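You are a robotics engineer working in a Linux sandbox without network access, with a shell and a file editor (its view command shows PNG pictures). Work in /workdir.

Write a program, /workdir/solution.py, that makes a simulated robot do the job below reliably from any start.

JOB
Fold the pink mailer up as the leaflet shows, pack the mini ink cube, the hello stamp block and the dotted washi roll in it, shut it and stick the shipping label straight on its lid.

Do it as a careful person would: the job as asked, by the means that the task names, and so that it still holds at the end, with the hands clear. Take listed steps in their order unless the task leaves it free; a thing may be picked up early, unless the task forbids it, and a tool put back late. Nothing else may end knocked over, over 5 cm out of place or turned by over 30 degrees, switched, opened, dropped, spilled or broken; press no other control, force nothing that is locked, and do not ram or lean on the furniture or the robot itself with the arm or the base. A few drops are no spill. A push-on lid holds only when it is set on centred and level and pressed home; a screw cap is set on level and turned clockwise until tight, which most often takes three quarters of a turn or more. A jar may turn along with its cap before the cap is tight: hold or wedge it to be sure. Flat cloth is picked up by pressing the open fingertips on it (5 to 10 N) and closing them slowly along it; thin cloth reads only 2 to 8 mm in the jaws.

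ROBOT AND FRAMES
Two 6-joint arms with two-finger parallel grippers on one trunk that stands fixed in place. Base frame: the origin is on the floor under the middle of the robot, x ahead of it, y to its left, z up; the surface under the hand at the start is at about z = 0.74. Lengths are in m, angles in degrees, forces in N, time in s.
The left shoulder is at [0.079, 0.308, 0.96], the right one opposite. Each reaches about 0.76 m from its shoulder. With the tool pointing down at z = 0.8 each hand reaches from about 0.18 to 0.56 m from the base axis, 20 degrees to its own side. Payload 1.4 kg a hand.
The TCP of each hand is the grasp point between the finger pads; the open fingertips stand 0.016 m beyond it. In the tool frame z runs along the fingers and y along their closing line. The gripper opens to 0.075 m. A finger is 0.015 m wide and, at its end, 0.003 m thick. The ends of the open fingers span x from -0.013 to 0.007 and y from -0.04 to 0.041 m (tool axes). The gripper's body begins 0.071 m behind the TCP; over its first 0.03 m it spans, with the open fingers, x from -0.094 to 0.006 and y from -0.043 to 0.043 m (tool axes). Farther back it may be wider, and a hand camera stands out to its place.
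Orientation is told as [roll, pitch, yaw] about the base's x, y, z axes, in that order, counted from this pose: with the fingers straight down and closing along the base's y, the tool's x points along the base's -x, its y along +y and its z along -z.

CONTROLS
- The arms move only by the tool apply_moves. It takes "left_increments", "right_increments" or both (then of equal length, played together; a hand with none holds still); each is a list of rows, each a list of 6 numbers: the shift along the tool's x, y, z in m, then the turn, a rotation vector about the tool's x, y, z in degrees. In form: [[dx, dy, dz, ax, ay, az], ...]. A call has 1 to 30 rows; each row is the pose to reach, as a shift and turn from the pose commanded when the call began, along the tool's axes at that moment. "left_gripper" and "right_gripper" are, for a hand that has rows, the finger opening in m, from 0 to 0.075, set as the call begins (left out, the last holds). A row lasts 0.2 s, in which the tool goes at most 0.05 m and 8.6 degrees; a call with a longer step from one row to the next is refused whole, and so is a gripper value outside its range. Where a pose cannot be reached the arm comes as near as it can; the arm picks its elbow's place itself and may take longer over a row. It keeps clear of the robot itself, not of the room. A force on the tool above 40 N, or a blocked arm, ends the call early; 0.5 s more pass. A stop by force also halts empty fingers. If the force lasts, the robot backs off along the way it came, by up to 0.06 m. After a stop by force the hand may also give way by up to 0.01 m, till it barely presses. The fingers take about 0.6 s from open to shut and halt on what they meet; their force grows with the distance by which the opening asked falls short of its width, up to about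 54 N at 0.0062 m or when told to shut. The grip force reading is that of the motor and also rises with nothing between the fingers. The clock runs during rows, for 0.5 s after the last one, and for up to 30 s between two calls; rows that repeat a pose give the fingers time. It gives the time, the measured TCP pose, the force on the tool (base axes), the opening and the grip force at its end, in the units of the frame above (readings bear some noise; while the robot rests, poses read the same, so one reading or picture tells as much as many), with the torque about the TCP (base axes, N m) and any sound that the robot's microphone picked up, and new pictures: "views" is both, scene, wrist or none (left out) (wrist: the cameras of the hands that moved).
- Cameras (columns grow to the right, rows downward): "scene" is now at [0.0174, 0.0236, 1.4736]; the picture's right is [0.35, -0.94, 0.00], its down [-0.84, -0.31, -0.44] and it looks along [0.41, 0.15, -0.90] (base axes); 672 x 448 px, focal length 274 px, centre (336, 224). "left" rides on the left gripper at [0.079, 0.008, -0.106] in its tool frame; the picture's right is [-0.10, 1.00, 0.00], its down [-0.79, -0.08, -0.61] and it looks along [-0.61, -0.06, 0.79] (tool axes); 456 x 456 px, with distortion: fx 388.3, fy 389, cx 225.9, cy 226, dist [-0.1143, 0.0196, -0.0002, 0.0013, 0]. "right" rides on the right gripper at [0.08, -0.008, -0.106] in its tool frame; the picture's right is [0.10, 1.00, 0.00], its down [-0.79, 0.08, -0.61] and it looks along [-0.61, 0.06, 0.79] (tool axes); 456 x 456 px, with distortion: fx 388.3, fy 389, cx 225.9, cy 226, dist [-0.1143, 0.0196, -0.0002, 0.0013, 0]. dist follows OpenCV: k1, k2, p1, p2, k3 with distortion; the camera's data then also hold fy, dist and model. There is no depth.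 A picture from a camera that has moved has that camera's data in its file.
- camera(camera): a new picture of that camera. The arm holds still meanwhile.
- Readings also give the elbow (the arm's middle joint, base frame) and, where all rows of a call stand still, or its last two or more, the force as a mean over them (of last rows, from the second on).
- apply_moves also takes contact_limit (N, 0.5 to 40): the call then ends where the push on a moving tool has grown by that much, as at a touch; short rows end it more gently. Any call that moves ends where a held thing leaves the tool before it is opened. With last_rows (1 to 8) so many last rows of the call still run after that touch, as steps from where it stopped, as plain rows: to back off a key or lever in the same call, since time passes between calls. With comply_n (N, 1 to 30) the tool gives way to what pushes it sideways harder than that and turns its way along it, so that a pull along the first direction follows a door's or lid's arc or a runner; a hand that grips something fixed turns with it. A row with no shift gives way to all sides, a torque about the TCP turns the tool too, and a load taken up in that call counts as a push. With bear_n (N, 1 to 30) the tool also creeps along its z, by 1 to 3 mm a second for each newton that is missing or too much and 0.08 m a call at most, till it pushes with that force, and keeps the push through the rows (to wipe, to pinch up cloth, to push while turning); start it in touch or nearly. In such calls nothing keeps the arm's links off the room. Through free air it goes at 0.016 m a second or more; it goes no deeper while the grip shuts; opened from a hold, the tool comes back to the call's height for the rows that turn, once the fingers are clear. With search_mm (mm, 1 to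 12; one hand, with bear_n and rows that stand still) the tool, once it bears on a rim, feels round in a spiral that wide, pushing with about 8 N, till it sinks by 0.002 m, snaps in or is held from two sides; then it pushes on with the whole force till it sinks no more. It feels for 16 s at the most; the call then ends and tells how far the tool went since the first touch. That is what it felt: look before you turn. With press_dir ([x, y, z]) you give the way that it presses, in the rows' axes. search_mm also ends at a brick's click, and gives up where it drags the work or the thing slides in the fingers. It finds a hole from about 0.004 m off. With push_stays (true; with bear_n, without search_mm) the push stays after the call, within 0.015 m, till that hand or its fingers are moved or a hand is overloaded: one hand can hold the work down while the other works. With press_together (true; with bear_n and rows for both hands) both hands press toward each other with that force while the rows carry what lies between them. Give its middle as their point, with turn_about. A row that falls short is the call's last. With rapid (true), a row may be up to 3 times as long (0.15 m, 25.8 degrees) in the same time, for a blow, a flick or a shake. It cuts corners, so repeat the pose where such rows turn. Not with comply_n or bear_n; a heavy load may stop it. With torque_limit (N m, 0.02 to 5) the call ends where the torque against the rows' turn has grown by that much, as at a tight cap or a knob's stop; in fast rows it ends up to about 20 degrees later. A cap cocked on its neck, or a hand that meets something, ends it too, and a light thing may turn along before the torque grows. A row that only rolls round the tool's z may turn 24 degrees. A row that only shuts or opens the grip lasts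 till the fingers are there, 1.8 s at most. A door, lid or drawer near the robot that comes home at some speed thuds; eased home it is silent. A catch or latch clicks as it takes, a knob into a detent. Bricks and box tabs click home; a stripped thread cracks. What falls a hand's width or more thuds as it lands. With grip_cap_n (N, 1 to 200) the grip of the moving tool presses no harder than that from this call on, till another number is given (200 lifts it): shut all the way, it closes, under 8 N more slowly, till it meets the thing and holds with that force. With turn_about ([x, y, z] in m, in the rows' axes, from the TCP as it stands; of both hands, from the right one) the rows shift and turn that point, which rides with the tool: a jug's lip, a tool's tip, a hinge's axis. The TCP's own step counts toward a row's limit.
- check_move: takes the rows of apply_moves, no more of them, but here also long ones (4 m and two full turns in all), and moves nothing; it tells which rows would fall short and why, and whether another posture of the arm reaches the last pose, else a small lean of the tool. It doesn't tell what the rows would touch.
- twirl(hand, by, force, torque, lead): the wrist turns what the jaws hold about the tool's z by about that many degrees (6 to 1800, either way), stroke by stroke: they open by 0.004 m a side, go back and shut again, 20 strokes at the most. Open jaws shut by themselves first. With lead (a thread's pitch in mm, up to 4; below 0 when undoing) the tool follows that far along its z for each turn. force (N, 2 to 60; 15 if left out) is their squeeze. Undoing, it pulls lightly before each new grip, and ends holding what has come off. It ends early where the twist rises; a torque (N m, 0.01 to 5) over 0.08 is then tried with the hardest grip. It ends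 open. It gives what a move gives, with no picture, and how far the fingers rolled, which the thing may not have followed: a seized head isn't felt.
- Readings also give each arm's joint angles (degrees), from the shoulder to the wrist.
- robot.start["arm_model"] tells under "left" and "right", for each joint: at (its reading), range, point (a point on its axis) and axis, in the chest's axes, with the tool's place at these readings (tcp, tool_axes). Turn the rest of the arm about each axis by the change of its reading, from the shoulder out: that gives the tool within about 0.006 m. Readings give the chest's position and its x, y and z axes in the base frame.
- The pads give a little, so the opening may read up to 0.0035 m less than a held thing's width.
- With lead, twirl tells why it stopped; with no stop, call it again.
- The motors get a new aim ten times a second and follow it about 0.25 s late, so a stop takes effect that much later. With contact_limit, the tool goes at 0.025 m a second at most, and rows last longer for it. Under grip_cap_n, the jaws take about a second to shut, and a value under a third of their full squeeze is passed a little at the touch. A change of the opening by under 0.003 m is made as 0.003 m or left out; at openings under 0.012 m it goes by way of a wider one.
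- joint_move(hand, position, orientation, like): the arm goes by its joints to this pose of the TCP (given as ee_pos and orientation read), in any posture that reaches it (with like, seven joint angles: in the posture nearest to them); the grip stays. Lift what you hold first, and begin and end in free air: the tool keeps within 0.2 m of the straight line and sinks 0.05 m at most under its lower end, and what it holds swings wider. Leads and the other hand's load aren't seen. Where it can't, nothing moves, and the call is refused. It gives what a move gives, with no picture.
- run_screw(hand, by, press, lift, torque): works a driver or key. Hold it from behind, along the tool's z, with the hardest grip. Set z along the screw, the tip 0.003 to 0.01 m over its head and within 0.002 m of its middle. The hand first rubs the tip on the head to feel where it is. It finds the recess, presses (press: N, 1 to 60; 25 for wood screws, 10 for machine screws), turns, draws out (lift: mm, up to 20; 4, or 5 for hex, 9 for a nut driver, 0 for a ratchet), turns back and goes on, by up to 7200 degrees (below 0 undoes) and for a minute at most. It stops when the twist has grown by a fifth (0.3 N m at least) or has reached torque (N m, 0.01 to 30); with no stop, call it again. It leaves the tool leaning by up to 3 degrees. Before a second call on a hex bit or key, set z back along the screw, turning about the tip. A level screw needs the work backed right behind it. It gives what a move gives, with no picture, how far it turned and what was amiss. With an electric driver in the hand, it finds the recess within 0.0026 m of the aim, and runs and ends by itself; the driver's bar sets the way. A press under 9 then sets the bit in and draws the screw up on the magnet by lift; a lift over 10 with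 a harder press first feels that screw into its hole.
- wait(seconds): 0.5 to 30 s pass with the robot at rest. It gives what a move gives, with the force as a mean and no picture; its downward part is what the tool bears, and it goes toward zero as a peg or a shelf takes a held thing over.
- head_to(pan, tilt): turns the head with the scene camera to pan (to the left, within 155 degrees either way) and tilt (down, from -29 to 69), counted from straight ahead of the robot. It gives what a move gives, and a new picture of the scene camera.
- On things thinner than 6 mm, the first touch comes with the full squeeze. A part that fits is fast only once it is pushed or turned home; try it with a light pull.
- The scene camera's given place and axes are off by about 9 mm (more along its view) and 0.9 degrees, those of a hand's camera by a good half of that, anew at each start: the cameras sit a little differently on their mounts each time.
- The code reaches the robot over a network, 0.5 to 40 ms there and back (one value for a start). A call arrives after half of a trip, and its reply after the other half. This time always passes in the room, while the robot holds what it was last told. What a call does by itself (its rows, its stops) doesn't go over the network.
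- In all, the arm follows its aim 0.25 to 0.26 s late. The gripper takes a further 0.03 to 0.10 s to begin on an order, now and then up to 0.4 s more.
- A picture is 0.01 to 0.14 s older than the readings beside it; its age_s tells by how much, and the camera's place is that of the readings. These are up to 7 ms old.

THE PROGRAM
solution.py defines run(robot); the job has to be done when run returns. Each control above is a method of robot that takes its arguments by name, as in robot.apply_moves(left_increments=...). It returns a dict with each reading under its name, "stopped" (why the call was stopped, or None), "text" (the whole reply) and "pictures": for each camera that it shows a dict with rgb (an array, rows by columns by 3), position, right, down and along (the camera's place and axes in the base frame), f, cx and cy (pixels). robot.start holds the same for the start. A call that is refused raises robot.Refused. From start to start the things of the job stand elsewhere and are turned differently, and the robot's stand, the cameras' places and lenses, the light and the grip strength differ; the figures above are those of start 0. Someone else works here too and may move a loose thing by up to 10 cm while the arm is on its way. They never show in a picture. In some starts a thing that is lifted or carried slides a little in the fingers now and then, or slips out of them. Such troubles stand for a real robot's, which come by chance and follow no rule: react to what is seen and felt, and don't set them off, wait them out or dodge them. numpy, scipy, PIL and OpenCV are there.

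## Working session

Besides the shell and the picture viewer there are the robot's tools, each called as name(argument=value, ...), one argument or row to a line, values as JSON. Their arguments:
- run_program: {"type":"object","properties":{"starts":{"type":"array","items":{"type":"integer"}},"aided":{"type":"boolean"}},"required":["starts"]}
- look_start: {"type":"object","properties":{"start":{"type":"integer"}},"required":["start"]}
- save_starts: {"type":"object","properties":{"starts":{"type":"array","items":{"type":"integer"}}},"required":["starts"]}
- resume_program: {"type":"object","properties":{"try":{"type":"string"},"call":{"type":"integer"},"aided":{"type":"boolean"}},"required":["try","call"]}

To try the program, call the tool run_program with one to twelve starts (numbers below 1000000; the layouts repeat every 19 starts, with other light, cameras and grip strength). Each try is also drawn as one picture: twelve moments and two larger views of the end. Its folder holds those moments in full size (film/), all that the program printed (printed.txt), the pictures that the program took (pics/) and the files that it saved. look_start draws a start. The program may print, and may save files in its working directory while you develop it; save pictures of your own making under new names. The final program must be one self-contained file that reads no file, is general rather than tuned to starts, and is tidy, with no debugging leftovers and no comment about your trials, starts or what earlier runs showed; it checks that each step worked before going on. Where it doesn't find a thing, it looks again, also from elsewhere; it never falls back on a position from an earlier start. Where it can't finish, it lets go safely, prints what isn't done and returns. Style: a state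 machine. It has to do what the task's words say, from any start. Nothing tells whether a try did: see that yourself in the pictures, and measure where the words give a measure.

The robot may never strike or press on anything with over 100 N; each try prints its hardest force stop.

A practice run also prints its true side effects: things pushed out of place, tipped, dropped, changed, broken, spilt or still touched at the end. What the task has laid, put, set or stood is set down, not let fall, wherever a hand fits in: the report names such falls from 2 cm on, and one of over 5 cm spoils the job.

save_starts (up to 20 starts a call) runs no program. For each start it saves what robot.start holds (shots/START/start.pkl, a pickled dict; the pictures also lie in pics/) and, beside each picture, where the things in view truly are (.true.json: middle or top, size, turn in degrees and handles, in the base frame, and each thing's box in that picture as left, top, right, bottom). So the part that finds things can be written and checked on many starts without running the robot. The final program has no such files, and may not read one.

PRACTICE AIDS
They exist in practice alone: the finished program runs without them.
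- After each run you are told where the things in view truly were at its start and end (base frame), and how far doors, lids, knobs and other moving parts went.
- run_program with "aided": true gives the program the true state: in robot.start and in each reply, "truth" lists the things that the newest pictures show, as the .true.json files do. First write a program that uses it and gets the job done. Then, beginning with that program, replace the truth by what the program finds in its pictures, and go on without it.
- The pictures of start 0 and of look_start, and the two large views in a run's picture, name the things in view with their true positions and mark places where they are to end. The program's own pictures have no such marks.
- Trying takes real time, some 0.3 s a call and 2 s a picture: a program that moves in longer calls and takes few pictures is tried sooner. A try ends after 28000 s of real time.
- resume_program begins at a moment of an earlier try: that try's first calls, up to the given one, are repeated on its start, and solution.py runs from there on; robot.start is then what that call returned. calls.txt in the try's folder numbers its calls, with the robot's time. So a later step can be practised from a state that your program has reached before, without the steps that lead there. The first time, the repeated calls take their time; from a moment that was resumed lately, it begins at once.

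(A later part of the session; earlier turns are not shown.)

```bash
cd /workdir && cat src/60_job.py
```

```text
# ---------------------------------------------------------------------------------------------
# Sliding the blank to where both hands can work on it

BLANK_MIDDLE = frame((38, 0, 0))
FINGER_SPOTS = np.array([(-28, 204, 0), (-28, -204, 0), (-76, 135, 0), (214, 76, 0)])  # where fingers touch the mat
WRIST_SPOTS = np.array([(250, 225, 130), (250, -225, 130), (285, 225, 130)])  # how far out the wrists swing
CAMERA_SPOTS = lattice([-170], (-140, 140), [0])  # how near the robot the hands' cameras come


def work_place(room, angles, slack=18):
    """Where the mailer should lie with such folds. That is where it lies now, unless it does worse there by slack.
    The last of the fingers' and of the wrists' spots belong to raising the lid."""
    hand, raised = leading_hand(room), angles.get("back", 0) > 10
    fingers, wrists = (spots[:-1 if raised else None] * (1, SIDE[hand], 1) for spots in (FINGER_SPOTS, WRIST_SPOTS))
    bulk = np.vstack([card_points(folded(np.eye(4), angles), ["flap"])[::3], wrists])
    to_mat, (_, mat_y, mat_yaw) = inverse(room.mat), plan_of(room.mat)

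    def worth(plans):
        x, y, yaw = plans.T
        ahead, aside, up = place(to_mat, spread_out(bulk, plans)).T
        middle = place(inverse(room.label.pose), spread_out(BLANK_MIDDLE[None, :3, 3], plans))[:, 0]
        nearest = spread_out(CAMERA_SPOTS, plans)[..., 0].min(axis=1)
        lacks = {"leaflet": np.minimum(ahead - LEAFLET_SLOPE * up - LEAFLET_FOOT, 250 - np.abs(aside)).max(axis=0) + 14,
                 "mat": (np.abs(place(to_mat, spread_out(fingers, plans))[..., :2]) - MAT).max(axis=(1, 2)) + 10,
                 "feeder": 250 - norm(middle - np.clip(middle, *np.transpose(FEEDER))),
                 "base": np.maximum((180 - nearest) / 2, 2 * raised * (178 - nearest)),
                 "reach": norm(spread_out(fingers, plans)[:, -1] - SHOULDER[hand]) - 595,
                 "walls": np.abs(place(to_mat, plans * (1, 1, 0))[:, 1]) + 390 - BOOTH_WALLS}
        return -(4 * np.maximum(list(lacks.values()), 0).sum(axis=0) + 2 * np.abs(wrap(yaw - mat_yaw / 5))
                 + 0.6 * np.abs(x - 359) + 0.2 * np.abs(y - mat_y - 10) + 0.5 * np.maximum(np.abs(y) - 70, 0))

    now = plan_of(room.tracker.box)
    best = best_plan(worth, vec(350, 0, mat_yaw / 5), 160, 4, 0, 1)
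    return lying(*(now if np.diff(worth(np.array([now, best])))[0] < slack else best))


def leading_hand(room):
    """The hand that begins the folding: the left one, unless the mat lies far to the right."""
    return "left" if room.mat[1, 3] > -110 else "right"


def in_slot(slot, camera_side, tilt, y=76.7, z=0.8, cant=6):
    """One tip of the open fingers in a slot of the floor, the other a little above the card."""
    finger = 30 * slot * (1 if camera_side else -1)
    return stance((0, slot * y, z + 6 * sin(tilt)), camera_side, (tilt, camera_side + 180), (cant, 90 * slot),
                  at=(0, finger, 0))


def feel_into_slot(room, hand, hook):
    """Slides a fingertip over the slot until it drops in, and returns the push that keeps it there.
    It goes towards the shoulder: the other way, friction wedges the soft arm into the card."""
    body, tracker = room.body, room.tracker
    outward = unit((tracker.box @ (hook(80) - hook(70)))[:3, 3])
    way = np.sign(outward @ (SHOULDER[hand] - (tracker.box @ hook())[:3, 3]))
    first, last, middle = 76 + way * vec(-5, 12, 3)
    for _ in range(2):
        room.travel(hand, tracker.box @ hook(first, 25), 60)
        room.look([hand])
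        if apart(body.goal(hand), tracker.box @ hook(first, 25))[0] < 8:
            break
    body.move(hand, tracker.box @ hook(first, 6), speed=40)
    body.settle(hand)
    body.move(hand, tracker.box @ hook(first, 2), push=-1.5 * EZ)
    down = (np.clip(0.7 * (body.pose(hand)[2, 3] - body.goal(hand)[2, 3]), -1, 3) - 2.2) * EZ
    body.move(hand, tracker.box @ hook(last, 1), speed=10, push=0.7 * way * outward + down + 0.7 * EZ)
    body.move(hand, *(tracker.box @ shifted(hook(middle), x * EX) for x in (6, -6, 0)), speed=20, push=down)
    return down


def drag(room, goal):
    """Takes the blank along by a slot, as far towards the goal as one hand can."""
    body, tracker = room.body, room.tracker
    stops = [tracker.box @ BLANK_MIDDLE, goal @ BLANK_MIDDLE]
    if apart(*stops)[1] > 25:
        stops[1:1] = [frame(stops[1][:3, 3] + (-12, 8, 0), stop[:3, :3]) for stop in stops]
    path = [stop @ inverse(BLANK_MIDDLE) for stop in stops[:1] + in_steps({"blank": stops}, 25, 12)["blank"]]
    reached, hand, hook = 1, None, None
    for name in sorted(HANDS, key=lambda name: -SIDE[name] * goal[1, 3]):
        points = room.obstacles(name)
        points = points[points[:, 2] > 6]
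        for tilt, camera_side, slot in itertools.product((0, 9, 18), (180, 0), (SIDE[name], -SIDE[name])):
            pose = in_slot(slot, camera_side, tilt, z=8)
            count = len(list(itertools.takewhile(lambda stop: room.allows(name, [stop @ pose], 60, points, 8), path)))
            if count > reached:
                reached, hand, hook = count, name, functools.partial(in_slot, slot, camera_side, tilt)
    require(hand, "no hand can take the mailer along")
    down = feel_into_slot(room, hand, hook)
    aim = end = path[reached - 1]
    body.move(hand, *(stop @ hook() for stop in path[:reached]), speed=45, push=down)
    for _ in range(4):
        tracker.put_box(*plan_of(end), 20, 15)
        room.look([hand])
        lost = apart(body.pose(hand), tracker.box @ hook())[0] > 18
        if lost or norm(vec(*apart(end, tracker.box)) / (4, 1.5)) < 1:
            break
        aim = blend(tracker.box, end, 0.9) @ inverse(tracker.box) @ aim
        body.move(hand, aim @ hook(), speed=25, push=down)
    eased = lying(*plan_of(body.pose(hand) @ inverse(hook())))
    body.move(hand, *(eased @ hook(77.5, z, cant) for z, cant in ((1, 6), (3, 0), (14, -10), (36, -10))), speed=40)


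# ---------------------------------------------------------------------------------------------
# Carrying the things to pack

GRIP_ON_ITEMS = 14.0
LEANS = (10, -12, 35, -28)


def gap_for(item):
    return 2 * item.half[1] + 18


def is_packed(item, box):
    return (np.abs(place(inverse(box), item.pose[:3, 3])[:2]) < (42, 66)).all()


def in_the_way(item, spot, box):
    """Whether an item at a spot lies where the card or the hands pass low during the folding."""
    local = np.abs(place(inverse(box), spot)[:2] - [(-20, 0), (100, 0)])
    return norm(np.maximum(local - [(70, 240), (215, 212)], 0)).min() < item.radius


def grasps(room, hand, item, pose, leans, points):
    """The grasps, as (side, lean), with which a hand can take or leave an item that has a pose."""
    sides = sorted(range(0, 360, item.symmetry), key=lambda side: abs(wrap(plan_of(pose)[2] + side)))
    for lean, side in itertools.product(leans, sides):
        grasp = pose @ item.grasp(side, lean)
        if all(room.allows(hand, [shifted(grasp, up * EZ)], gap, points, 8)
               for up, gap in ((4, gap_for(item)), (36, OPEN))):
            yield side, lean


def can_carry(room, hand, item, stops, points):
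    return room.allows(hand, in_steps({hand: stops}, 40, 20)[hand], 2 * item.half[1], points, 5)


def hand_beside(box, spot):
    return "left" if place(inverse(box), spot)[1] > 0 else "right"


def way_into_box(box, hand, item):
    """The hand's poses that bring a held item from beside the mailer, past its lid, to just above its place in it."""
    x, y, _ = item.berth[:3, 3]
    high = min(x - 3, 17)
    stops = [(max(high, -8), 175 * SIDE[hand], 28), (high, 125 * SIDE[hand], 70), (high, y, 70),
             (x - 4, y, 26), (x - 3, y, 14), (x, y, CARD + 4)]
    return [box @ frame(stop) @ item.grasp(0, item.lean) for stop in stops]


def packing_grasp(room, hand, item, pose, box, points):
    """A grasp with which an item that has this pose can go straight into the mailer, or None."""
    for grasp in grasps(room, hand, item, pose, [item.lean], points):
        lifted = shifted(pose @ item.grasp(*grasp), 28 * EZ)
        if can_carry(room, hand, item, [lifted, way_into_box(box, hand, item)[0]], points):
            return grasp
    return None


def free_spots(room, item, box, for_folding):
    """Where on the mat an item could be left; the places that are near it and away from the robot come first."""
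    others = [thing for thing in room.items if thing is not item]
    card = card_points(room.tracker.panels())
    spots = [spot for spot in place(room.mat, lattice(range(-170, 171, 20), range(-372, 373, 12), [0]))
             if not (for_folding and in_the_way(item, spot + 8 * unit(box[:3, 3] - spot), box))
             and norm(card - spot).min() > item.radius + 15
             and all(norm(spot - thing.pose[:3, 3]) > item.radius + thing.radius + 22 for thing in others)]
    return sorted(spots, key=lambda spot: norm(spot - item.pose[:3, 3]) + 2 * max(0, 400 - spot[0]))[:120:3]


def parking(room, item, box, spots):
    """A hand, a grasp and a free pose to which they can bring an item, best one fit to pack it from; or None."""
    points = {hand: room.obstacles(hand, item) for hand in HANDS}
    picks = {hand: list(grasps(room, hand, item, item.pose, LEANS, points[hand])) for hand in HANDS}
    yaws = (0, -45, 45, 90)[:1 + item.symmetry // 60]
    for (packable, twist), spot, yaw in itertools.product(((True, 120), (False, 175)), spots, yaws):
        pose, hand = lying(*spot[:2], yaw), hand_beside(box, spot)
        if not picks[hand] or packable and not packing_grasp(room, hand, item, pose, box, points[hand]):
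            continue
        for (side, lean), pick in itertools.product(grasps(room, hand, item, pose, LEANS, points[hand]), picks[hand]):
            stops = [shifted(stop, 25 * EZ) for stop in (item.pose @ item.grasp(*pick), pose @ item.grasp(side, lean))]
            if pick[1] == lean and apart(*stops)[1] < twist and can_carry(room, hand, item, stops, points[hand]):
                return hand, pick, pose @ lying(0, 0, side - pick[0])
    return None


def tugging(room, item, spots):
    """A hand, its pose round an item that allows no proper grasp, and a free way along the mat."""
    here = item.pose[:3, 3]
    for hand in sorted(HANDS, key=lambda hand: -SIDE[hand] * here[1]):
        points = room.obstacles(hand, item)
        low = points[points[:, 2] < item.height + 5, None, :2]
        ways = [way for way in (unit(spot - here) * np.clip(norm(spot - here), 50, 110) for spot in spots)
                if norm(low - (here + np.outer((0.5, 0.75, 1), way))[:, :2]).min() > item.radius]
        headings = sorted(range(-180, 180, 15), key=abs)
        for way, short, lean, heading in itertools.product(ways[::15], (0, 6, 12), (10, -12, -32), headings):
            pose = lying(*here[:2], heading) @ frame(short * EX) @ item.grasp(0, lean)
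            stops = [shifted(pose, 4 * EZ), shifted(pose, way + 4 * EZ), pose @ frame(-45 * EZ)]
            if room.allows(hand, stops, OPEN, points, 7):
                return hand, pose, way
    raise Trouble(f"there is no way to put the {item.name} aside")


def pick(room, hand, item, grasp):
    """Takes hold of an item, after looking once more where it is. Returns by how much the hand is off the grasp."""
    body = room.body
    planned = item.pose @ item.grasp(*grasp)
    room.travel(hand, shifted(planned, 36 * EZ), OPEN)
    require(room.sees(item, body.view(hand)), f"the {item.name} is not where it was")
    pose = min((item.pose @ item.grasp(side, grasp[1]) for side in range(0, 360, item.symmetry)),
               key=lambda pose: apart(pose, planned)[1])
    if item.symmetry < 90:
        pose[:3, :3] = planned[:3, :3]
    require((np.array(apart(pose, planned)) < (14, 12)).all(), f"the {item.name} has been moved")
    body.move(hand, shifted(pose, 22 * EZ), gap=gap_for(item))
    body.move(hand, pose, speed=40)
    body.settle(hand)
    body.grip(hand, 0, grip_cap_n=GRIP_ON_ITEMS)
    room.load, miss = (hand, item, pose), place(inverse(pose), body.pose(hand)[:3, 3])
    carry(room, shifted(pose, 8 * EZ))
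    return frame(miss * (1, 0, 1))


def carry(room, *poses, speed=70.0):
    hand, item, _ = room.load
    for pose in poses:
        room.body.move(hand, pose, speed=speed)
        require(is_held(room), f"the {item.name} is not in the fingers")


def is_held(room):
    hand, item, _ = room.load
    return abs(room.body.gap(hand) - 2 * item.half[1]) < 6


def put_down(room, rise):
    """Lowers the held item the last 4 mm, until it stands, and leaves it."""
    (hand, item, _), body = room.load, room.body
    body.settle(hand)
    pose = shifted(body.goal(hand), -4 * EZ)
    body.move(hand, pose, speed=20, push=-1.5 * EZ)
    body.move(hand, pose)
    body.grip(hand, 2 * item.half[1] + 7)
    room.load = None
    body.move(hand, shifted(pose, 22 * EZ), speed=40)
    body.move(hand, shifted(pose, rise))
    body.arms[hand].in_step = False


def open_and_rise(room):
    hand, room.load = room.load[0], None
    room.body.grip(hand, min(room.body.gap(hand) + 12, OPEN))
    room.body.move(hand, shifted(room.body.goal(hand), 40 * EZ))
    room.body.arms[hand].in_step = False


def put_back(room):
    """Returns the item to where it was taken, if it is still in the fingers."""
    hand, _, home = room.load
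    if is_held(room):
        here = room.body.pose(hand)
        height = max(here[2, 3], 85 if apart(here, home)[0] > 60 else 0, home[2, 3] + 4)
        carry(room, *(shifted(pose, (height - pose[2, 3]) * EZ) for pose in (here, home)), shifted(home, 4 * EZ))
        put_down(room, 40 * EZ)
    else:
        open_and_rise(room)


def tug(room, item, hand, pose, way):
    """Catches an item between the wide open fingers, however it is turned, and draws it along the mat."""
    body, was = room.body, item.pose[:3, 3]
    room.travel(hand, pose @ frame(-45 * EZ), OPEN)
    room.sees(item, body.view(hand))
    require(norm(item.pose[:3, 3] - was) < 14, f"the {item.name} has been moved")
    pose = shifted(pose, pose[:3, 1] * (pose[:3, 1] @ (item.pose[:3, 3] - was)))
    body.move(hand, pose, speed=40)
    body.grip(hand, 0, grip_cap_n=GRIP_ON_ITEMS)
    room.load = hand, item, pose
    body.move(hand, shifted(pose, way), speed=50)
    open_and_rise(room)
    return shifted(item.pose, way)


def transfer(room, item, hand, grasp, pose):
    pick(room, hand, item, grasp)
    start, end = room.body.goal(hand), pose @ item.grasp(*grasp)
    line = np.linspace(item.pose[:3, 3], pose[:3, 3], 20)
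    crowded = any(norm(line - thing.pose[:3, 3]).min() < 85 for thing in room.items if thing is not item)
    rise = 25 if crowded else 9
    carry(room, shifted(start, (rise - 8) * EZ), shifted(end, rise * EZ), shifted(end, 4 * EZ))
    put_down(room, 40 * EZ)
    return pose


def put_aside(room, item, box, for_folding):
    spots = free_spots(room, item, box, for_folding)
    plan = parking(room, item, box, spots)
    bring, (hand, *how) = (transfer, plan) if plan else (tug, tugging(room, item, spots))
< truncated lines 298-389 >
... looked at from afar."""
        *_, name = bent
        self.measure(**bent)
        if self.angle(name) < least:
            self.worker.stand_by()
            self.measure(**bent)
        require(self.angle(name) >= least, f"the {self.crease(name)} fold does not hold")

    def park(self):
        for hand in self.hands.values():
            hand.park()

    # -- getting ready

    def survey(self):
        room, tracker = self.room, self.tracker
        self.body.note(self.robot.head_to(pan=self.varied(0, -25, 25), tilt=64))
        room.find_mat()
        self.body.swing(room.parked)
        view = room.find_mat()
        tracker.find_box(view, plan_of(room.mat), 240, 180)
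        tracker.loosen(30, 3)
        tracker.update([view])
        require(tracker.agreement() > 0.6, "the mailer is not in sight")
        for thing in (room.label, *room.items):
            if not room.sees(thing, view):
                room.search(thing)
            room.furnish()
        return "calibrate"

    def calibrate(self):
        """Learns the arms' and the cameras' errors by looking at the blank's corners from many sides."""
        room, tracker = self.room, self.tracker
        corners = [(x, s * y, 0) for x, y in ((-100, 85), (-54, 120), (54, 120), (104, 90), (200, 72)) for s in (1, -1)]
        self.park()
        for hand in HANDS:
            handy = vec(330, tracker.box[1, 3] + 100 * SIDE[hand], 0)
            targets = sorted(place(tracker.box, corners), key=lambda corner: norm(corner - handy))
            sights = (room.vantage(hand, place(tracker.box, (x, 0, 0)), *bearing)
                      for x in (20, 75) for bearing in BEARINGS[::-1])
            views = list(itertools.islice(filter(None, sights), 2))
            for count, (*bearing, distance) in enumerate(BEARINGS, self.failures):
                sights = (room.vantage(hand, target, *bearing, distance + farther)
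                          for farther in (0, 50) for target in [targets[count % 3]] + targets)
                views += itertools.islice(filter(None, sights), 1)
            require(len(views) >= 6, f"the {hand} camera cannot get near the mailer")
            tips = find_fingertips(views)
            require(tips is not None, f"the {hand} camera does not show its fingertips")
            tracker.fit_fingertips(views[0], tips)
            tracker.update(views, (60, 40, 25, 12, 7, 4, 3))
            require(tracker.agreement() > 0.63, f"the {hand} camera's pictures do not agree")
            room.park(hand)
        room.look([])
        view = room.find_mat()
        for thing in (room.label, *room.items):
            room.sees(thing, view)
        room.furnish()
        return "make_room"

    def make_room(self):
        room = self.room
        box = work_place(room, {})
        for item in sorted(room.items, key=lambda item: -norm(item.pose[:3, 3] - box[:3, 3])):
            if in_the_way(item, item.pose[:3, 3], box):
                room.search(item)
                put_aside(room, item, box, for_folding=True)
                return "make_room"
        if self.worker.name != leading_hand(room):
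            self.swap_roles()
        return "square_up"

    def square_up(self):
        for attempt in range(4):
            goal = work_place(self.room, self.tracker.angles, 18 + 6 * attempt + 24 * self.failures)
            if max(apart(goal, self.tracker.box)) < 1:
                return "stand_ear" if "raise_lid" in self.history else "raise_lid"
            self.park()
            drag(self.room, goal)
            self.park()
            self.room.look([])
        raise Trouble("the mailer does not come to lie square")

    # -- folding the tray

    def raise_lid(self):
        hold_floor_middle(self.helper)
        if self.angle("back") < 10:
            pry_lid(self.worker, self.varied(4.7, 4, 5.5, 3.5))
            self.measure(back=17)
        swing_lid(self.worker, 78)
        self.confirm(22, back=33)
        return "square_up"

    def stand_ear(self):
        hold_floor(self.helper)
        if self.angle("front ear") < 12:
            pry_front_ear(self.worker, self.varied(5, 6, 4.5, 7))
            self.confirm(12, front_ear=30)
        stand_front_ear(self.worker)
        self.confirm(68, front_ear=88)
        return "lift_front"

    def lift_front(self):
        hold_floor(self.helper)
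        lift_front_wall(self.worker)
        self.confirm(24, front=38)
        return "stand_back"

    def stand_back(self):
        self.worker.stand_by()
        hold_side_flap(self.helper)
        harder = min(self.failures, 3) if self.angle("back") > 60 else 0
        bend_back_wall_over(self.worker, 149 + harder, 9 + harder)
        self.confirm(80 - self.failures, back=88)
        return "first_back_ear"

    def first_back_ear(self):
        hold_side_flap(self.helper)
        tuck_back_ear(self.worker, 157)
        self.confirm(TUCKED, back=75, back_ear=92)
        if self.angle("back") < 85:
            swing_lid(self.worker, 97)
            self.measure(back=88)
        return "stand_front"

    def stand_front(self):
        hold_side_wall(self.worker)
        raise_front_wall(self.helper)
        self.tracker.expect("front", 89, 1.5)
        return "side_wall"

    def side_wall(self):
        hand = self.worker
        hold_front_wall(self.helper)
        if hand.angle("top") < 12:
            curl_side_flap(hand, self.varied(5, 6, 4.5, 7))
            self.confirm(12, top=28)
        raise_side_wall(hand)
        hand.expect(SPRUNG_SIDE)
        roll_side_wall(hand)
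        click_side_wall(hand)
        if self.body.clicked:
            hand.expect(LOCKED_SIDE)
        self.confirm(80, outer=hand.angle("outer"))
        self.tracker.lock({f"{hand.name} {crease}": angle for crease, angle in LOCKED_SIDE.items()})
        self.tracker.lock({"front": 89.5, "back": 89.5})
        return "seat_wall"

    def seat_wall(self):
        """Presses the tab right into its slot. Once it has clicked, it holds even without that."""
        if self.failures < 3 or not self.body.clicked:
            press_side_wall(self.worker)
        return "pack" if self.helper.angle("outer") > 80 else "change_sides"

    def change_sides(self):
        self.helper.stand_by()
        self.swap_roles()
        return "other_ears"

    def other_ears(self):
        hold_front_wall(self.helper)
        if self.angle("back ear") < TUCKED:
            tuck_back_ear(self.worker, self.varied(147, 150, 153))
            self.confirm(TUCKED, back_ear=92)
        if self.angle("front ear") < TUCKED:
            tuck_front_ear(self.worker, self.varied(154, 157, 160))
            self.confirm(TUCKED, front_ear=92)
        return "side_wall"

    # -- packing

    def pack(self):
        room = self.room
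        self.park()
        view = room.look([])[0]
        for item in room.items:
            if not room.sees(item, view) and not is_packed(item, self.tracker.box):
                room.search(item)
        loose = [item for item in room.items if not is_packed(item, self.tracker.box)]
        if not loose:
            return "wing"
        item, box = loose[0], self.tracker.box
        hand = hand_beside(box, item.pose[:3, 3])
        grasp = packing_grasp(room, hand, item, item.pose, box, room.obstacles(hand, item))
        if not grasp:
            put_aside(room, item, box, for_folding=False)
            return "pack"
        off_grasp = pick(room, hand, item, grasp)
        carry(room, shifted(self.body.goal(hand), 20 * EZ), *way_into_box(box, hand, item)[:2])
        room.look([hand])
        carry(room, *(pose @ off_grasp for pose in way_into_box(self.tracker.box, hand, item)[2:]), speed=50)
        put_down(room, self.tracker.box[:3, :3] @ (-8, 0, 75))
        item.pose = self.tracker.box @ item.berth
        return "pack"

    # -- shutting

    def wing(self):
        self.worker.stand_by()
        hold_front_wall(self.helper)
        fold_wing(self.worker)
        self.confirm(78, wing=91)
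        if self.helper.angle("wing") > 70:
            return "tuck_flap"
        self.swap_roles()
        return "wing"

    def tuck_flap(self):
        hold_front_wall(self.helper)
        fold_tuck_flap(self.worker)
        self.confirm(30, flap=45)
        return "make_elbow_room"

    def make_elbow_room(self):
        """Slides the mailer, while its front wall can still be held, to where the label can be laid on it."""
        away = vec(8, *vec(-4, -3) * SIDE[labelling_hand(self.room)])
        places = [lying(*plan_of(self.tracker.box) + steps * away) for steps in range(-1, 10)]
        fit = list(itertools.islice((box for box in places if label_style(self.room, box)), 3))
        if fit and fit[0] is not places[0]:
            self.worker.park()
            hold_front_wall(self.helper)
            slide_tray(self.helper, fit[-1])
            require(apart(self.tracker.box, fit[-1])[0] < 15, "the mailer did not come along")
        return "shut"

    def look_at_lid(self):
        self.worker.stand_by()
        self.tracker.expect("flap", 89, 1)
        self.measure(lid=91)
        if self.angle("lid") < FLAP_INSIDE:
            self.tracker.expect("flap", 50, 3)

    def shut(self):
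        hand = self.worker
        if self.failures:
            self.look_at_lid()
        hold_wall_top(self.helper)
        if self.angle("lid") > FLAP_INSIDE:
            hand.approach(on_lid(55), 52)
        else:
            if self.angle("lid") > 33:
                open_lid(hand)
                self.measure(lid=20)
            steer_lid(hand, self.varied(1, 2, 2.6, 1.6, 2.2, 2.8))
        press_lid(hand)
        self.look_at_lid()
        require(self.angle("lid") > 86, "the lid does not stay shut")
        self.tracker.lock({"back": 91, "lid": 91, "flap": 89, "left wing": 90, "right wing": 90})
        return "take_label"

    # -- labelling

    def take_label(self):
        room, body, label, name = self.room, self.body, self.room.label, labelling_hand(self.room)
        self.worker, self.helper = self.hands[name], self.hands[OTHER[name]]
        self.worker.let_go()
        self.helper.stand_by()
        self.style = label_style(room, self.tracker.box)
        require(self.style, "the label is out of reach")
        pose = functools.partial(at_feeder, label, self.style)
        room.travel(name, pose(-37, 62), 30)
        require(room.sees(label, body.view(name)), "the label is not on its feeder")
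        body.move(name, pose(-19, 20), pose(-11, 0))
        body.settle(name)
        body.move(name, pose(2, -1), pose(2, 6), speed=20)
        body.move(name, pose(0, 3), gap=16)
        body.move(name, pose(-2, 2), gap=0, grip_cap_n=15)
        body.grip(name, 0)
        body.move(name, pose(1, 15), pose(11, 35), pose(16, 55), pose(11, 80), speed=30)
        body.swing({name: self.tracker.box @ laying(self.style, 53, 50)}, speed=80)
        require(not room.sees(label, body.view("scene")), "the label has stayed on its feeder")
        return "lay_label"

    def lay_label(self):
        body, name, style = self.body, self.worker.name, self.style
        for up in (16, 5):
            self.room.look()
            body.move(name, self.tracker.box @ laying(style, 53, up), speed=40)
            body.settle(name)
        body.move(name, *(self.tracker.box @ laying(style, slope) for slope in (48, 35, 20, 10)), speed=30)
        return "leave_label"

    def leave_label(self):
        """The label sticks to the lower finger, so it is held down while that is drawn away."""
        body, name, style, box = self.body, self.worker.name, self.style, self.tracker.box
        away = box @ laying(style, 10, 0, 52, 10)
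        if apart(body.pose(name), away)[0] > 20:
            hold_label(self.helper)
            if body.gap(name) < 5:
                body.move(name, box @ laying(style, 10, gap=10), gap=10)
            body.move(name, box @ laying(style, 10, -2, 22, 10), away, speed=20)
        require(apart(body.pose(name), away)[0] < 20, "the label does not come off the finger")
        body.arms[name].in_step = False
        return "press_label"

    def press_label(self):
        hand = self.worker

        def pose(x, y, up):
            return stance((LABEL_PLACE + (x, y, up)) * (1, SIDE[hand.name], 1), 180, (18, 90))

        self.helper.stand_by()
        hand.approach(pose(31, 0, 25))
        for x, y in itertools.product(np.linspace(32, -32, 6), (0, 17, -17)):
            hand.stroke([pose(x, y, up) for up in (8, 0, 0, 0, 0, 11)], np.outer((0, -1, -7, -7, 0, 0), EZ))
        hand.by(0, 0, 40)
        return "finish"

    def finish(self):
        self.park()
        view, wanted = self.room.look([])[0], self.tracker.box @ frame(LABEL_PLACE)
        pink = redness(view.colours(0.8))

        def contrast(plans):
            inner, outer = (place(wanted, spread_out(self.room.label.outline(grow, -2), plans)) for grow in (-2.5, 2.5))
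            return np.tanh(20 * (view.read(pink, outer) - view.read(pink, inner))).mean(axis=1)

        plan = best_plan(contrast, np.zeros(3), 24, 1.5, 15, 1)
        require(contrast(plan[None])[0] > 0.4, "the label is not on the lid")
        require(norm(plan[:2]) < 14 and abs(plan[2]) < 7, "the label is not straight in its place")
        return "done"

    def done(self):
        print("The mailer is folded, packed, shut and labelled.")

    # -- when a step fails

    def recover(self):
        """Frees the hands. A front wall that nothing else holds up yet is kept for the next try."""
        if self.room.load:
            put_back(self.room)
        if self.state not in ("lay_label", "leave_label"):
            self.worker.back_off()
        if self.state in ("raise_lid", "stand_back"):
            self.worker.stand_by()
            self.measure(back=self.angle("back"))
        if self.state == "side_wall" and self.helper.holds == "pinch":
            pinch_wall(self.helper)
        else:
            self.helper.back_off()

    def give_up(self):
        for action in (self.recover, self.worker.back_off, self.helper.back_off, self.park):
            with contextlib.suppress(*self.mishaps):
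                action()
        print("Not done:", ", ".join(part for state, part in self.PARTS.items() if state not in self.history))

    def step(self):
        self.history.append(self.state)
        try:
            require(self.history.count(self.state) <= self.VISITS, "this is getting nowhere")
            if self.failures:
                self.recover()
            self.state, self.failures = getattr(self, self.state)(), 0
            self.room.keep_from_base(0)
        except self.mishaps as trouble:
            print(f"{self.state}: {trouble}")
            self.room.keep_from_base(self.room.shyness + 7 * ("robot's body" in str(trouble)))
            self.failures += 1
            if self.failures == self.TRIES:
                self.state, self.failures = "give_up", 0


def run(robot):
    job = Job(robot)
    while job.state:
        job.step()
```

```bash
cd /workdir && cat dev/mont.py | head -30; sed -n '560,626p' runs/125_start380010/calls.txt | tr '\n' ';'; cd runs/125_start380010/pics && /workdir/dev/py -c "
from PIL import Image
ims=[Image.open(f'{n}.png').convert('RGB') for n in ['589_scene','603_scene','620_scene','634_scene','651_scene','686_scene']]
M=Image.new('RGB',(672*2,448*3))
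for i,im in enumerate(ims): M.paste(im,((i%2)*672,(i//2)*448))
M.save('/workdir/tmp/m.png')"
```

```text
#!/usr/bin/env python3
# usage: mont.py cols scale file[:x0,y0,x1,y1] ...   (wrist pictures are turned upright)
import sys,cv2,numpy as np,os,glob
if os.path.exists('/workdir/tmp/m.png'): os.remove('/workdir/tmp/m.png')
cols=int(sys.argv[1]); sc=float(sys.argv[2]); ims=[]
for a in sys.argv[3:]:
    f,_,c=a.partition(':'); f=sorted(glob.glob(f))[0]; im=cv2.imread(f)
    if f.endswith('_left.png') or f.endswith('_right.png'): im=im[::-1,::-1]
    if c: x0,y0,x1,y1=map(int,c.split(',')); im=im[y0:y1,x0:x1]
    im=cv2.resize(im,None,fx=sc,fy=sc,interpolation=cv2.INTER_CUBIC if sc>1 else cv2.INTER_AREA)
    cv2.putText(im,os.path.basename(f)[:-4],(2,12),0,.45,(0,255,255),1); ims.append(im)
H=max(i.shape[0] for i in ims); W=max(i.shape[1] for i in ims)
rows=-(-len(ims)//cols); g=np.zeros((rows*H,cols*W,3),np.uint8)
for k,i in enumerate(ims): g[k//cols*H:k//cols*H+i.shape[0],k%cols*W:k%cols*W+i.shape[1]]=i
cv2.imwrite('/workdir/tmp/m.png',g); print(g.shape)
560 815.9 s camera;561 823.3 s apply_moves;562 823.3 s camera;563 825.4 s apply_moves;564 826.6 s apply_moves;565 827.3 s apply_moves;566 828.1 s apply_moves;567 828.8 s apply_moves;568 831.1 s apply_moves;569 831.9 s apply_moves;570 832.8 s apply_moves;571 835.0 s apply_moves;572 836.5 s apply_moves;573 836.6 s camera;574 836.6 s camera;575 840.6 s apply_moves;576 842.2 s apply_moves;577 843.2 s apply_moves;578 843.9 s apply_moves;579 844.7 s apply_moves;580 845.4 s apply_moves;581 846.3 s apply_moves;582 847.0 s apply_moves;583 847.8 s apply_moves;584 848.7 s apply_moves;585 849.9 s apply_moves;586 851.4 s apply_moves;587 852.6 s apply_moves;588 853.5 s joint_move;589 855.6 s apply_moves;590 860.4 s apply_moves;591 860.4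 s camera;592 869.7 s apply_moves;593 869.7 s camera;594 873.7 s apply_moves;595 874.9 s apply_moves;596 875.6 s apply_moves;597 876.4 s apply_moves;598 877.1 s apply_moves;599 879.5 s apply_moves;600 880.2 s apply_moves;601 881.1 s apply_moves;602 883.3 s apply_moves;603 884.9 s apply_moves;604 884.9 s camera;605 885.0 s camera;606 887.7 s apply_moves;607 889.2 s apply_moves;608 890.2 s apply_moves;609 890.9 s apply_moves;610 892.1 s apply_moves;611 893.6 s apply_moves;612 894.4 s apply_moves;613 895.1 s apply_moves;614 896.1 s apply_moves;615 897.0 s apply_moves;616 898.2 s apply_moves;617 899.9 s apply_moves;618 901.1 s apply_moves;619 902.0 s joint_move;620 904.6 s apply_moves;621 908.7 s apply_moves;622 908.8 s camera;623 910.4 s apply_moves;624 911.2 s apply_moves;625 912.0 s joint_move;626 913.1 s apply_moves;
```

View /workdir/tmp/m.png

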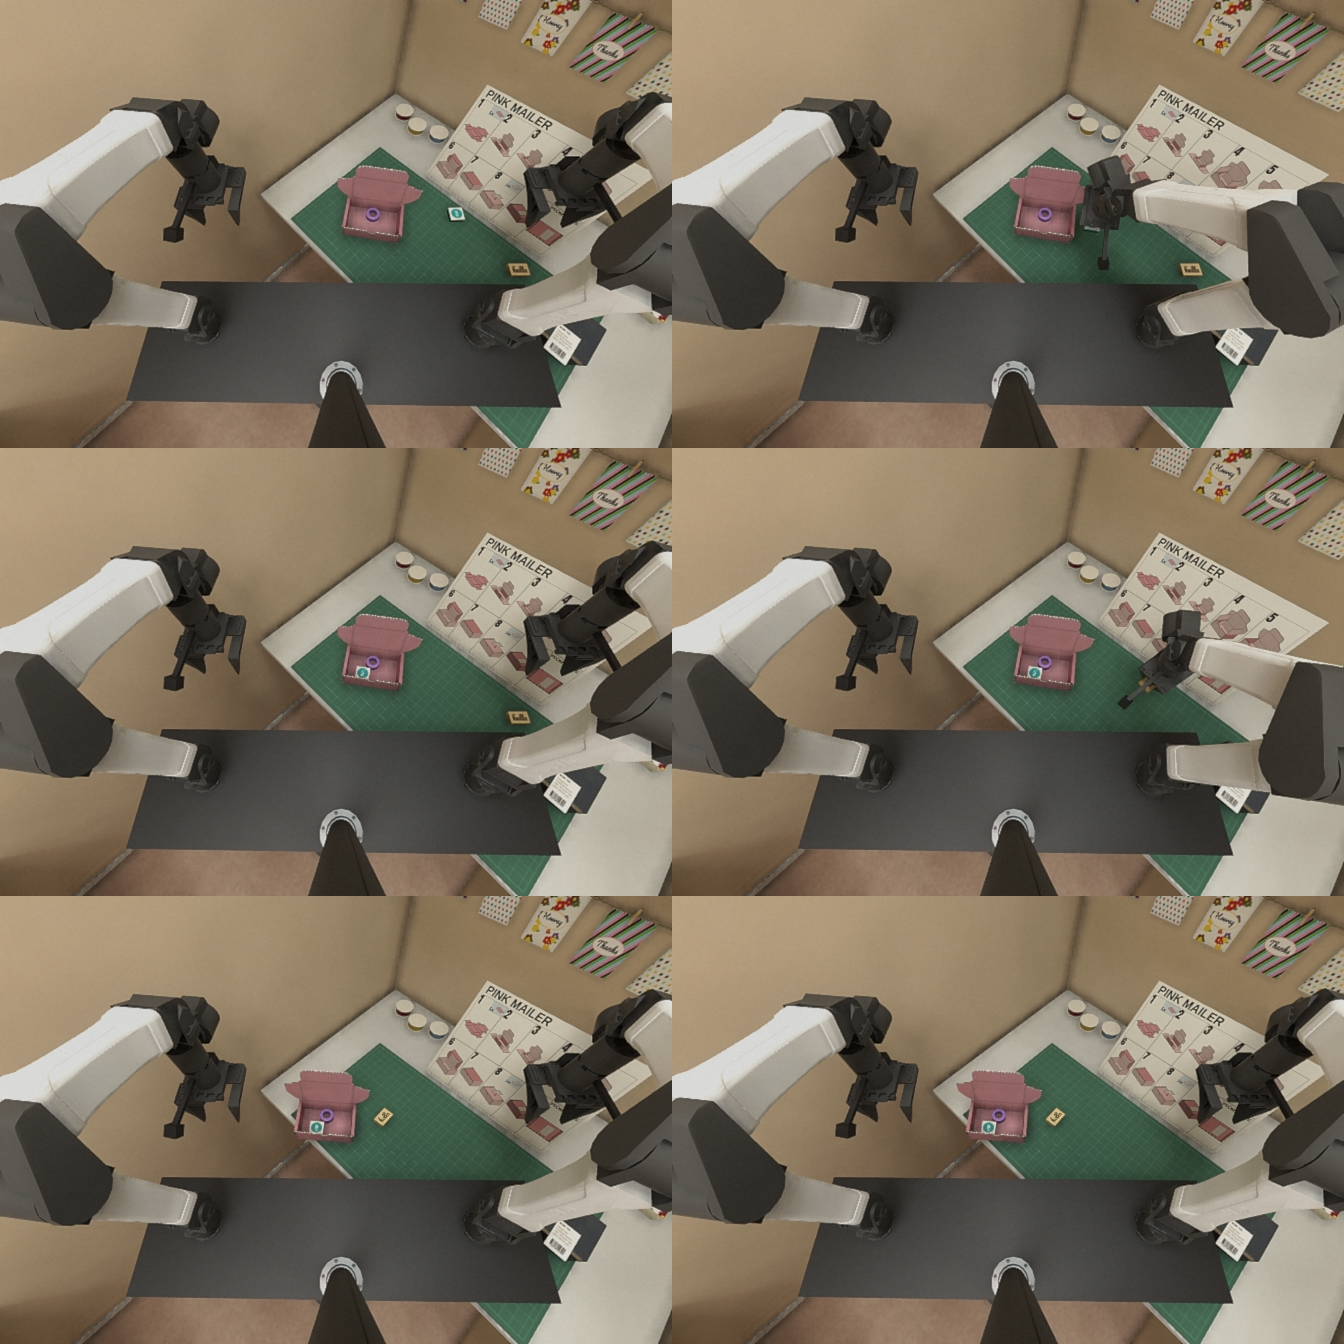

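```bash
cd /workdir && sed -n '296,392p' src/60_job.py
```

```text
    plan = parking(room, item, box, spots)
    bring, (hand, *how) = (transfer, plan) if plan else (tug, tugging(room, item, spots))
    item.pose = bring(room, item, hand, *how)
    room.body.grip(hand, OPEN)
    require(room.sees(item, room.body.view(hand)), f"the {item.name} is not where it was put")


# ---------------------------------------------------------------------------------------------
# The label. It is pinched by the end that overhangs its feeder and then stands out flat from the fingers.

LABEL_FREE = 58.0
LABEL_PLACE = vec(0, -20, 56)  # its middle on the shut lid


def label_grip(point, camera_side, heading, pitch=50, gap=0):
    """Fingers pointing ahead and down, one above the other, the camera to the left (1) or right (-1)."""
    z, x = vec(*polar(heading), 0), camera_side * vec(*polar(heading + 90), 0)
    return frame(point, turn(pitch * EY) @ np.array([x, cross(z, x), z]).T) @ frame((0, -camera_side * gap / 2, 0))


def laying(style, slope, up=0, back=0, gap=0):
    """The hand's pose when the label's far end is on the lid and the rest slopes up to the fingers."""
    way = vec(*(LABEL_FREE * (1 - cos(slope)) - back) * polar(style[1]), LABEL_FREE * sin(slope) + up)
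    return label_grip(LABEL_PLACE - 20 * EX + way, *style, gap=gap)


def at_feeder(label, style, ahead, up):
    return label.pose @ label_grip(vec(*ahead * polar(style[1]), label.height + up) - 21 * EX, *style)


def labelling_hand(room):
    return "left" if room.label.pose[1, 3] > room.tracker.box[1, 3] else "right"


def label_style(room, box):
    """A camera side and a heading with which the label can be both taken and laid, or None."""
    hand = labelling_hand(room)
    far_across = SIDE[hand] * box[1, 3] < -60  # the wrist then has to keep away from the other shoulder
    for heading, side in itertools.product((0, -10, 10, -20) if far_across else (10, 0, 20, 30, -10, -20), (1, -1)):
        style = side * SIDE[hand], heading * side * SIDE[hand]
        poses = [at_feeder(room.label, style, -19, 20), at_feeder(room.label, style, -11, 4),
                 box @ laying(style, 53, 25), box @ laying(style, 10, 4, 20)]
        if room.allows(hand, poses, 10, room.fixed, 6):
            return style
    return None


# ---------------------------------------------------------------------------------------------
# The state machine. Each state does one step, checks it and names the next state.

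BEARINGS = (  # of a hand's camera: its side of the hand, the hand's lean, which way it leans, the camera's distance
    (180, -15, 180, 260), (100, 0, 0, 225), (60, 25, 130, 215), (150, 25, 110, 225),
    (200, 30, 90, 215), (235, 5, 90, 205), (170, -5, 180, 195), (90, 22, 90, 235))


class Job:
    TRIES, VISITS = 6, 24  # how often a state may fail in a row, and how often it may be entered
    PARTS = {"pack": "folding the mailer up", "wing": "packing it", "take_label": "shutting it",
             "done": "sticking the label on"}  # each is complete once that state is reached

    def __init__(self, robot):
        self.robot, self.tracker = robot, Tracker()
        self.body = Body(robot, self.tracker)
        self.room = Room(self.body)
        self.hands = {name: Hand(name, self.room) for name in HANDS}
        self.worker, self.helper = self.hands.values()
        self.state, self.failures, self.history = "survey", 0, []
        self.style = None

    @property
    def mishaps(self):
        return Trouble, ValueError, self.robot.Refused

    def swap_roles(self):
        self.worker, self.helper = self.helper, self.worker

    def varied(self, *choices):
        """The choice for this try."""
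        return choices[self.failures % len(choices)]

    def crease(self, name):
        """Creases that exist twice are meant on the worker's side."""
        name = name.replace("_", " ")
        return name if name in CREASES else f"{self.worker.name} {name}"

    def angle(self, name):
        return self.tracker.angles[self.crease(name)]

    def measure(self, **bent):
        """Looks at the creases just worked, given with their likely angles."""
        self.room.look(bent={self.crease(name): angle for name, angle in bent.items()})

    def confirm(self, least, **bent):
        """Makes sure that the last of these creases stays bent. If it seems not to, it is also looked at from afar."""
        *_, name = bent
        self.measure(**bent)
        if self.angle(name) < least:
```

```bash
cd /workdir && cat src/50_motion.py; for n in 591 602 622 633; do echo $n; cat runs/125_start380010/pics/${n}_right.json | tr -d '\n ' | cut -c1-400; echo; done; ls runs/125_start380010; dev/py dev/mont.py 2 1.2 runs/125_start380010/pics/{591,602,622,633}_right.png
```

```text
# ---------------------------------------------------------------------------------------------
# Moving the arms

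JOINT_DRAG = vec(0.28, 0.68, 0.54, 0.36, 0.48, 0.38)  # degrees by which friction holds a joint back
JOINT_GIVE = np.degrees(1 / vec(80, 80, 80, 10, 10, 10))  # degrees per N m
ROW_TIME = 0.2


def in_steps(paths, shift, twist):
    """Splits the legs of equally long paths alike, so that no step is longer than given."""
    steps = {hand: [] for hand in paths}
    for leg in range(len(next(iter(paths.values()))) - 1):
        spans = np.array([apart(poses[leg], poses[leg + 1]) for poses in paths.values()])
        count = max(1, int(np.ceil((spans / (shift, twist)).max() - 0.05)))
        for hand, poses in paths.items():
            steps[hand] += [blend(poses[leg], poses[leg + 1], (k + 1) / count) for k in range(count)]
    return steps


def shortfall(reply):
    """Why a move fell well short, if it did."""
    for reason, length, angle in re.findall(r"([^:;(]*);? short by ([\d.]+) m and ([\d.]+) degrees", reply["text"]):
        if float(length) > 0.008 or float(angle) > 6:
            return reason.strip() or "out of reach"
    return None


def tip_levers(hand, q):
    chain = Chain(hand, q)
    return chain.levers(chain.pose[:3, 3]) / 1000


def give_for(hand, q, push):
    """How far the joints are told to go beyond q for the sake of a push."""
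    return tip_levers(hand, q) @ push * (JOINT_GIVE + JOINT_FLEX)


class Arm:
    """What one arm has been told."""

    def __init__(self, hand, reply):
        self.hand = hand
        self.goal = read_joints(reply, hand)
        self.command = read_pose(reply, hand)
        self.heading = np.zeros(6)
        self.trim = np.zeros(6)
        self.push = np.zeros(3)
        self.in_step = False

    def give(self):
        return give_for(self.hand, self.goal, self.push)


class Body:
    """Moves the fingertips along true paths, allowing for the arms' errors, friction and give."""

    def __init__(self, robot, tracker):
        self.robot, self.tracker, self.reply = robot, tracker, robot.start
        self.arms = {hand: Arm(hand, self.reply) for hand in HANDS}
        self.greens = dict.fromkeys((*HANDS, "scene"), MAT_COLOUR)
        self.clicked = False

    # -- readings

    def note(self, reply):
        self.reply = reply
        self.clicked |= "click" in str(reply.get("heard"))

    def chain(self, hand, q):
        return true_chain(hand, q, self.tracker.errors(hand), self.arms[hand].heading[0])

    def torques(self, hand):
        arm = self.arms[hand]
        return (arm.goal + arm.give() - read_joints(self.reply, hand)) / JOINT_GIVE

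    def force(self, hand):
        """What the fingertips exert, told from how far the soft joints are held back."""
        levers = tip_levers(hand, self.arms[hand].goal)
        return np.linalg.solve(levers.T * JOINT_GIVE @ levers, levers.T * JOINT_GIVE @ self.torques(hand))

    def joints(self, hand):
        return read_joints(self.reply, hand) - JOINT_FLEX * self.torques(hand)

    def pose(self, hand):
        """Where the hand is."""
        return self.chain(hand, self.joints(hand)).pose

    def goal(self, hand):
        """Where the hand was last sent."""
        return true_chain(hand, self.arms[hand].goal, self.tracker.errors(hand)).pose

    def gap(self, hand):
        return 1000 * self.reply[hand + "_finger_gap"]

    def view(self, name):
        picture = self.robot.camera(camera=name)["pictures"][name]
        view = View(name, picture, {hand: self.joints(hand) for hand in HANDS},
                    {hand: self.arms[hand].heading[0] for hand in HANDS}, {hand: self.gap(hand) for hand in HANDS})
        self.greens[name] = view.balance(self.greens[name])
        self.tracker.aim(view)
        return view

    def joints_for(self, hand, pose):
        """The joint readings at which the hand truly has a pose, and their room to the limits.
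        Where the wrist would be just past a limit, it stays inside and the hand leans a little instead."""
        asked, errors = pose, self.tracker.errors(hand)
        for _ in range(3):
            q, room = solve_arm(hand, asked)
            asked = Chain(hand, q).pose @ inverse(true_chain(hand, q, errors).pose) @ pose
        q, room = solve_arm(hand, asked)
        wrist = np.clip(q[3:], *(JOINT_RANGE[3:] + (3, -3)).T)
        if not 0 < np.abs(wrist - q[3:]).max() < 24:
            return q, room
        q[3:] = wrist
        for _ in range(5):
            chain = true_chain(hand, q, errors)
            levers = np.radians(chain.levers(chain.pose[:3, 3])[:3])
            q[:3] += levers @ np.linalg.solve(levers.T @ levers + 0.1 * np.eye(3), (pose - chain.pose)[:3, 3])
        return solve_arm(hand, Chain(hand, q).pose)

    def reaching(self, hand, pose):
        q, room = self.joints_for(hand, pose)
        require(room >= 1, f"the {hand} hand cannot reach {pose[:3, 3].round()}")
        return q

    # -- commands

    def command_for(self, hand, q, push):
        """The pose to ask for, so that the joints come to q and the fingertips exert push."""
        arm = self.arms[hand]
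        heading = np.clip(arm.heading + (q - arm.goal) / 0.06, -1, 1)
        arm.trim *= (1 - np.abs(heading - arm.heading) / 2) * np.exp(-np.abs(q - arm.goal) / 3)
        arm.goal, arm.heading, arm.push = q, heading, push
        lead = JOINT_DRAG * heading + arm.trim + arm.give()
        lead[0] += JOINT_PLAY[0] * heading[0]
        return Chain(hand, q + lead).pose

    def send(self, commands, grips=None, **options):
        """Plays lists of commanded poses, one a row. Card that slides in the fingers only interrupts them, and so does
        one jolt to a hand that holds the mailer down, as from card that snaps into place."""
        to_tcp = frame(-TIP_BEYOND_TCP * EZ)
        holding = [hand for hand, arm in self.arms.items() if hand not in commands and norm(arm.push) > 10]
        excuses = 6 * ["left the tool"] + [f"({hand} hand): the force" for hand in holding]
        while len(next(iter(commands.values()))):
            commands = in_steps({hand: [self.arms[hand].command] + poses for hand, poses in commands.items()}, 46, 8)
            arguments = dict(options)
            for hand, poses in commands.items():
                back = inverse(self.arms[hand].command @ to_tcp)
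                steps = [back @ pose @ to_tcp for pose in poses[:30]]
                arguments[hand + "_increments"] = [[*(step[:3, 3] / 1000).tolist(), *rotvec_of(step[:3, :3]).tolist()]
                                                   for step in steps]
                if hand in (grips or {}):
                    arguments[hand + "_gripper"] = float(np.clip(grips[hand], 0, OPEN)) / 1000
            try:
                self.note(self.robot.apply_moves(**arguments))
                problem = self.reply["stopped"] or shortfall(self.reply)
            except self.robot.Refused as refusal:
                problem = str(refusal)
            excuse = problem and next((words for words in excuses if words in problem), None)
            if excuse:
                excuses.remove(excuse)
                done = int(re.search(r"row (\d+)", problem + " row 1").group(1)) - 1
                for hand, arm in self.arms.items():
                    commands.setdefault(hand, [arm.command] * len(poses))
                    arm.command = read_pose(self.reply, hand)
            elif problem:
                for hand in HANDS if self.reply["stopped"] else commands:
                    self.arms[hand] = Arm(hand, self.reply)
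                raise Trouble(f"a move was cut short ({problem})")
            else:
                done = 30
                for hand, poses in commands.items():
                    self.arms[hand].command = poses[:30][-1]
            commands = {hand: poses[done:] for hand, poses in commands.items()}

    def play(self, joint_paths, pushes=None, grips=None, **options):
        """Plays joint paths together; a hand's push changes evenly to its new value."""
        count = max(len(path) for path in joint_paths.values())
        commands = {}
        for hand, path in joint_paths.items():
            path = list(path) + [path[-1]] * (count - len(path))
            push = np.asarray((pushes or {}).get(hand, np.zeros(3)), float)
            if push.ndim == 1:
                old = self.arms[hand].push
                push = [old + (push - old) * min(1.0, (k + 1) / min(count, 2)) for k in range(count)]
            commands[hand] = [self.command_for(hand, q, push[min(k, len(push) - 1)]) for k, q in enumerate(path)]
        self.send(commands, grips, **options)

    def move(self, hand, *poses, speed=60.0, push=(0, 0, 0), gap=None, **options):
        """Leads a hand straight through poses."""
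        steps = in_steps({hand: [self.goal(hand), *poses]}, speed * ROW_TIME, min(6.0, speed / 8))[hand]
        self.play({hand: [self.reaching(hand, pose) for pose in steps]}, {hand: push},
                  None if gap is None else {hand: gap}, **options)

    def grip(self, hand, gap, **options):
        """Sets the fingers' opening and waits for them."""
        self.send({hand: [self.arms[hand].command] * 2}, {hand: gap}, **options)

    def settle(self, hand):
        """Trims the command until a free hand is where it was sent."""
        for _ in range(3):
            if apart(self.pose(hand), self.goal(hand))[0] <= 0.7:
                return
            arm = self.arms[hand]
            miss = arm.goal - read_joints(self.reply, hand)
            miss[0] += JOINT_PLAY[0] * arm.heading[0]
            turned_back = (miss * arm.heading < 0) & (np.abs(miss) > 0.08)
            arm.trim = np.where(turned_back, 0, arm.trim + miss)
            arm.heading = np.where(turned_back, np.sign(miss), arm.heading)
            self.play({hand: [arm.goal]})

    def get_in_step(self, hand):
        """Makes the commanded pose known again by naming it outright. Needs free air."""
        pose = read_pose(self.reply, hand)
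        position = (place(pose, -TIP_BEYOND_TCP * EZ) + MAT_HEIGHT * EZ) / 1000
        try:
            self.note(self.robot.joint_move(hand=hand, position=position.tolist(),
                                            orientation=list(self.reply[hand + "_orientation"]),
                                            like=self.reply[hand + "_joint angles"]))
        except self.robot.Refused:
            return
        self.arms[hand] = Arm(hand, self.reply)
        self.arms[hand].command, self.arms[hand].in_step = pose, True

    def swing(self, targets, grips=None, speed=130.0):
        """Takes free hands to poses by turning their joints evenly."""
        ends, count = {}, 1
        for hand, pose in targets.items():
            if not self.arms[hand].in_step:
                self.get_in_step(hand)
            ends[hand] = self.reaching(hand, pose)
            poses = [Chain(hand, q).pose for q in np.linspace(self.arms[hand].goal, ends[hand], 9)]
            spans = np.array([apart(a, b) for a, b in zip(poses, poses[1:])])
            count = max(count, int(np.ceil(8 * (spans / (speed * ROW_TIME, 6.5)).max())))
        shares = np.r_[np.arange(1, count), count - 0.4, count - 0.1, count] / count
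        self.play({hand: self.arms[hand].goal + np.outer(shares, q - self.arms[hand].goal) for hand, q in ends.items()},
                  grips=grips)


591
{"position":[0.2761,-0.3661,0.8657],"right":[-0.1627,0.9845,-0.0658],"down":[0.428,0.1306,0.8943],"along":[0.889,0.1173,-0.4427],"f":388.3,"cx":225.9,"cy":226.0,"fy":389.0,"dist":[-0.1143,0.0196,-0.0002,0.0013,0],"model":"radial","age_s":0.112}

602
{"position":[0.2066,-0.2041,0.9004],"right":[0.0272,0.9979,-0.0597],"down":[0.4392,0.0418,0.8975],"along":[0.898,-0.0507,-0.4371],"f":388.3,"cx":225.9,"cy":226.0,"fy":389.0,"dist":[-0.1143,0.0196,-0.0002,0.0013,0],"model":"radial","age_s":0.09}

622
{"position":[0.2094,-0.3683,0.8613],"right":[0.9875,0.1412,-0.0704],"down":[0.1207,-0.3888,0.9134],"along":[0.1017,-0.9104,-0.401],"f":388.3,"cx":225.9,"cy":226.0,"fy":389.0,"dist":[-0.1143,0.0196,-0.0002,0.0013,0],"model":"radial","age_s":0.107}

633
{"position":[0.221,-0.2661,0.8986],"right":[0.7566,0.6502,-0.0693],"down":[0.3108,-0.2644,0.913],"along":[0.5752,-0.7123,-0.402],"f":388.3,"cx":225.9,"cy":226.0,"fy":389.0,"dist":[-0.1143,0.0196,-0.0002,0.0013,0],"model":"radial","age_s":0.107}

calls.txt
film
film.png
pics
printed.txt
solution.py
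(1094, 1094, 3)
```

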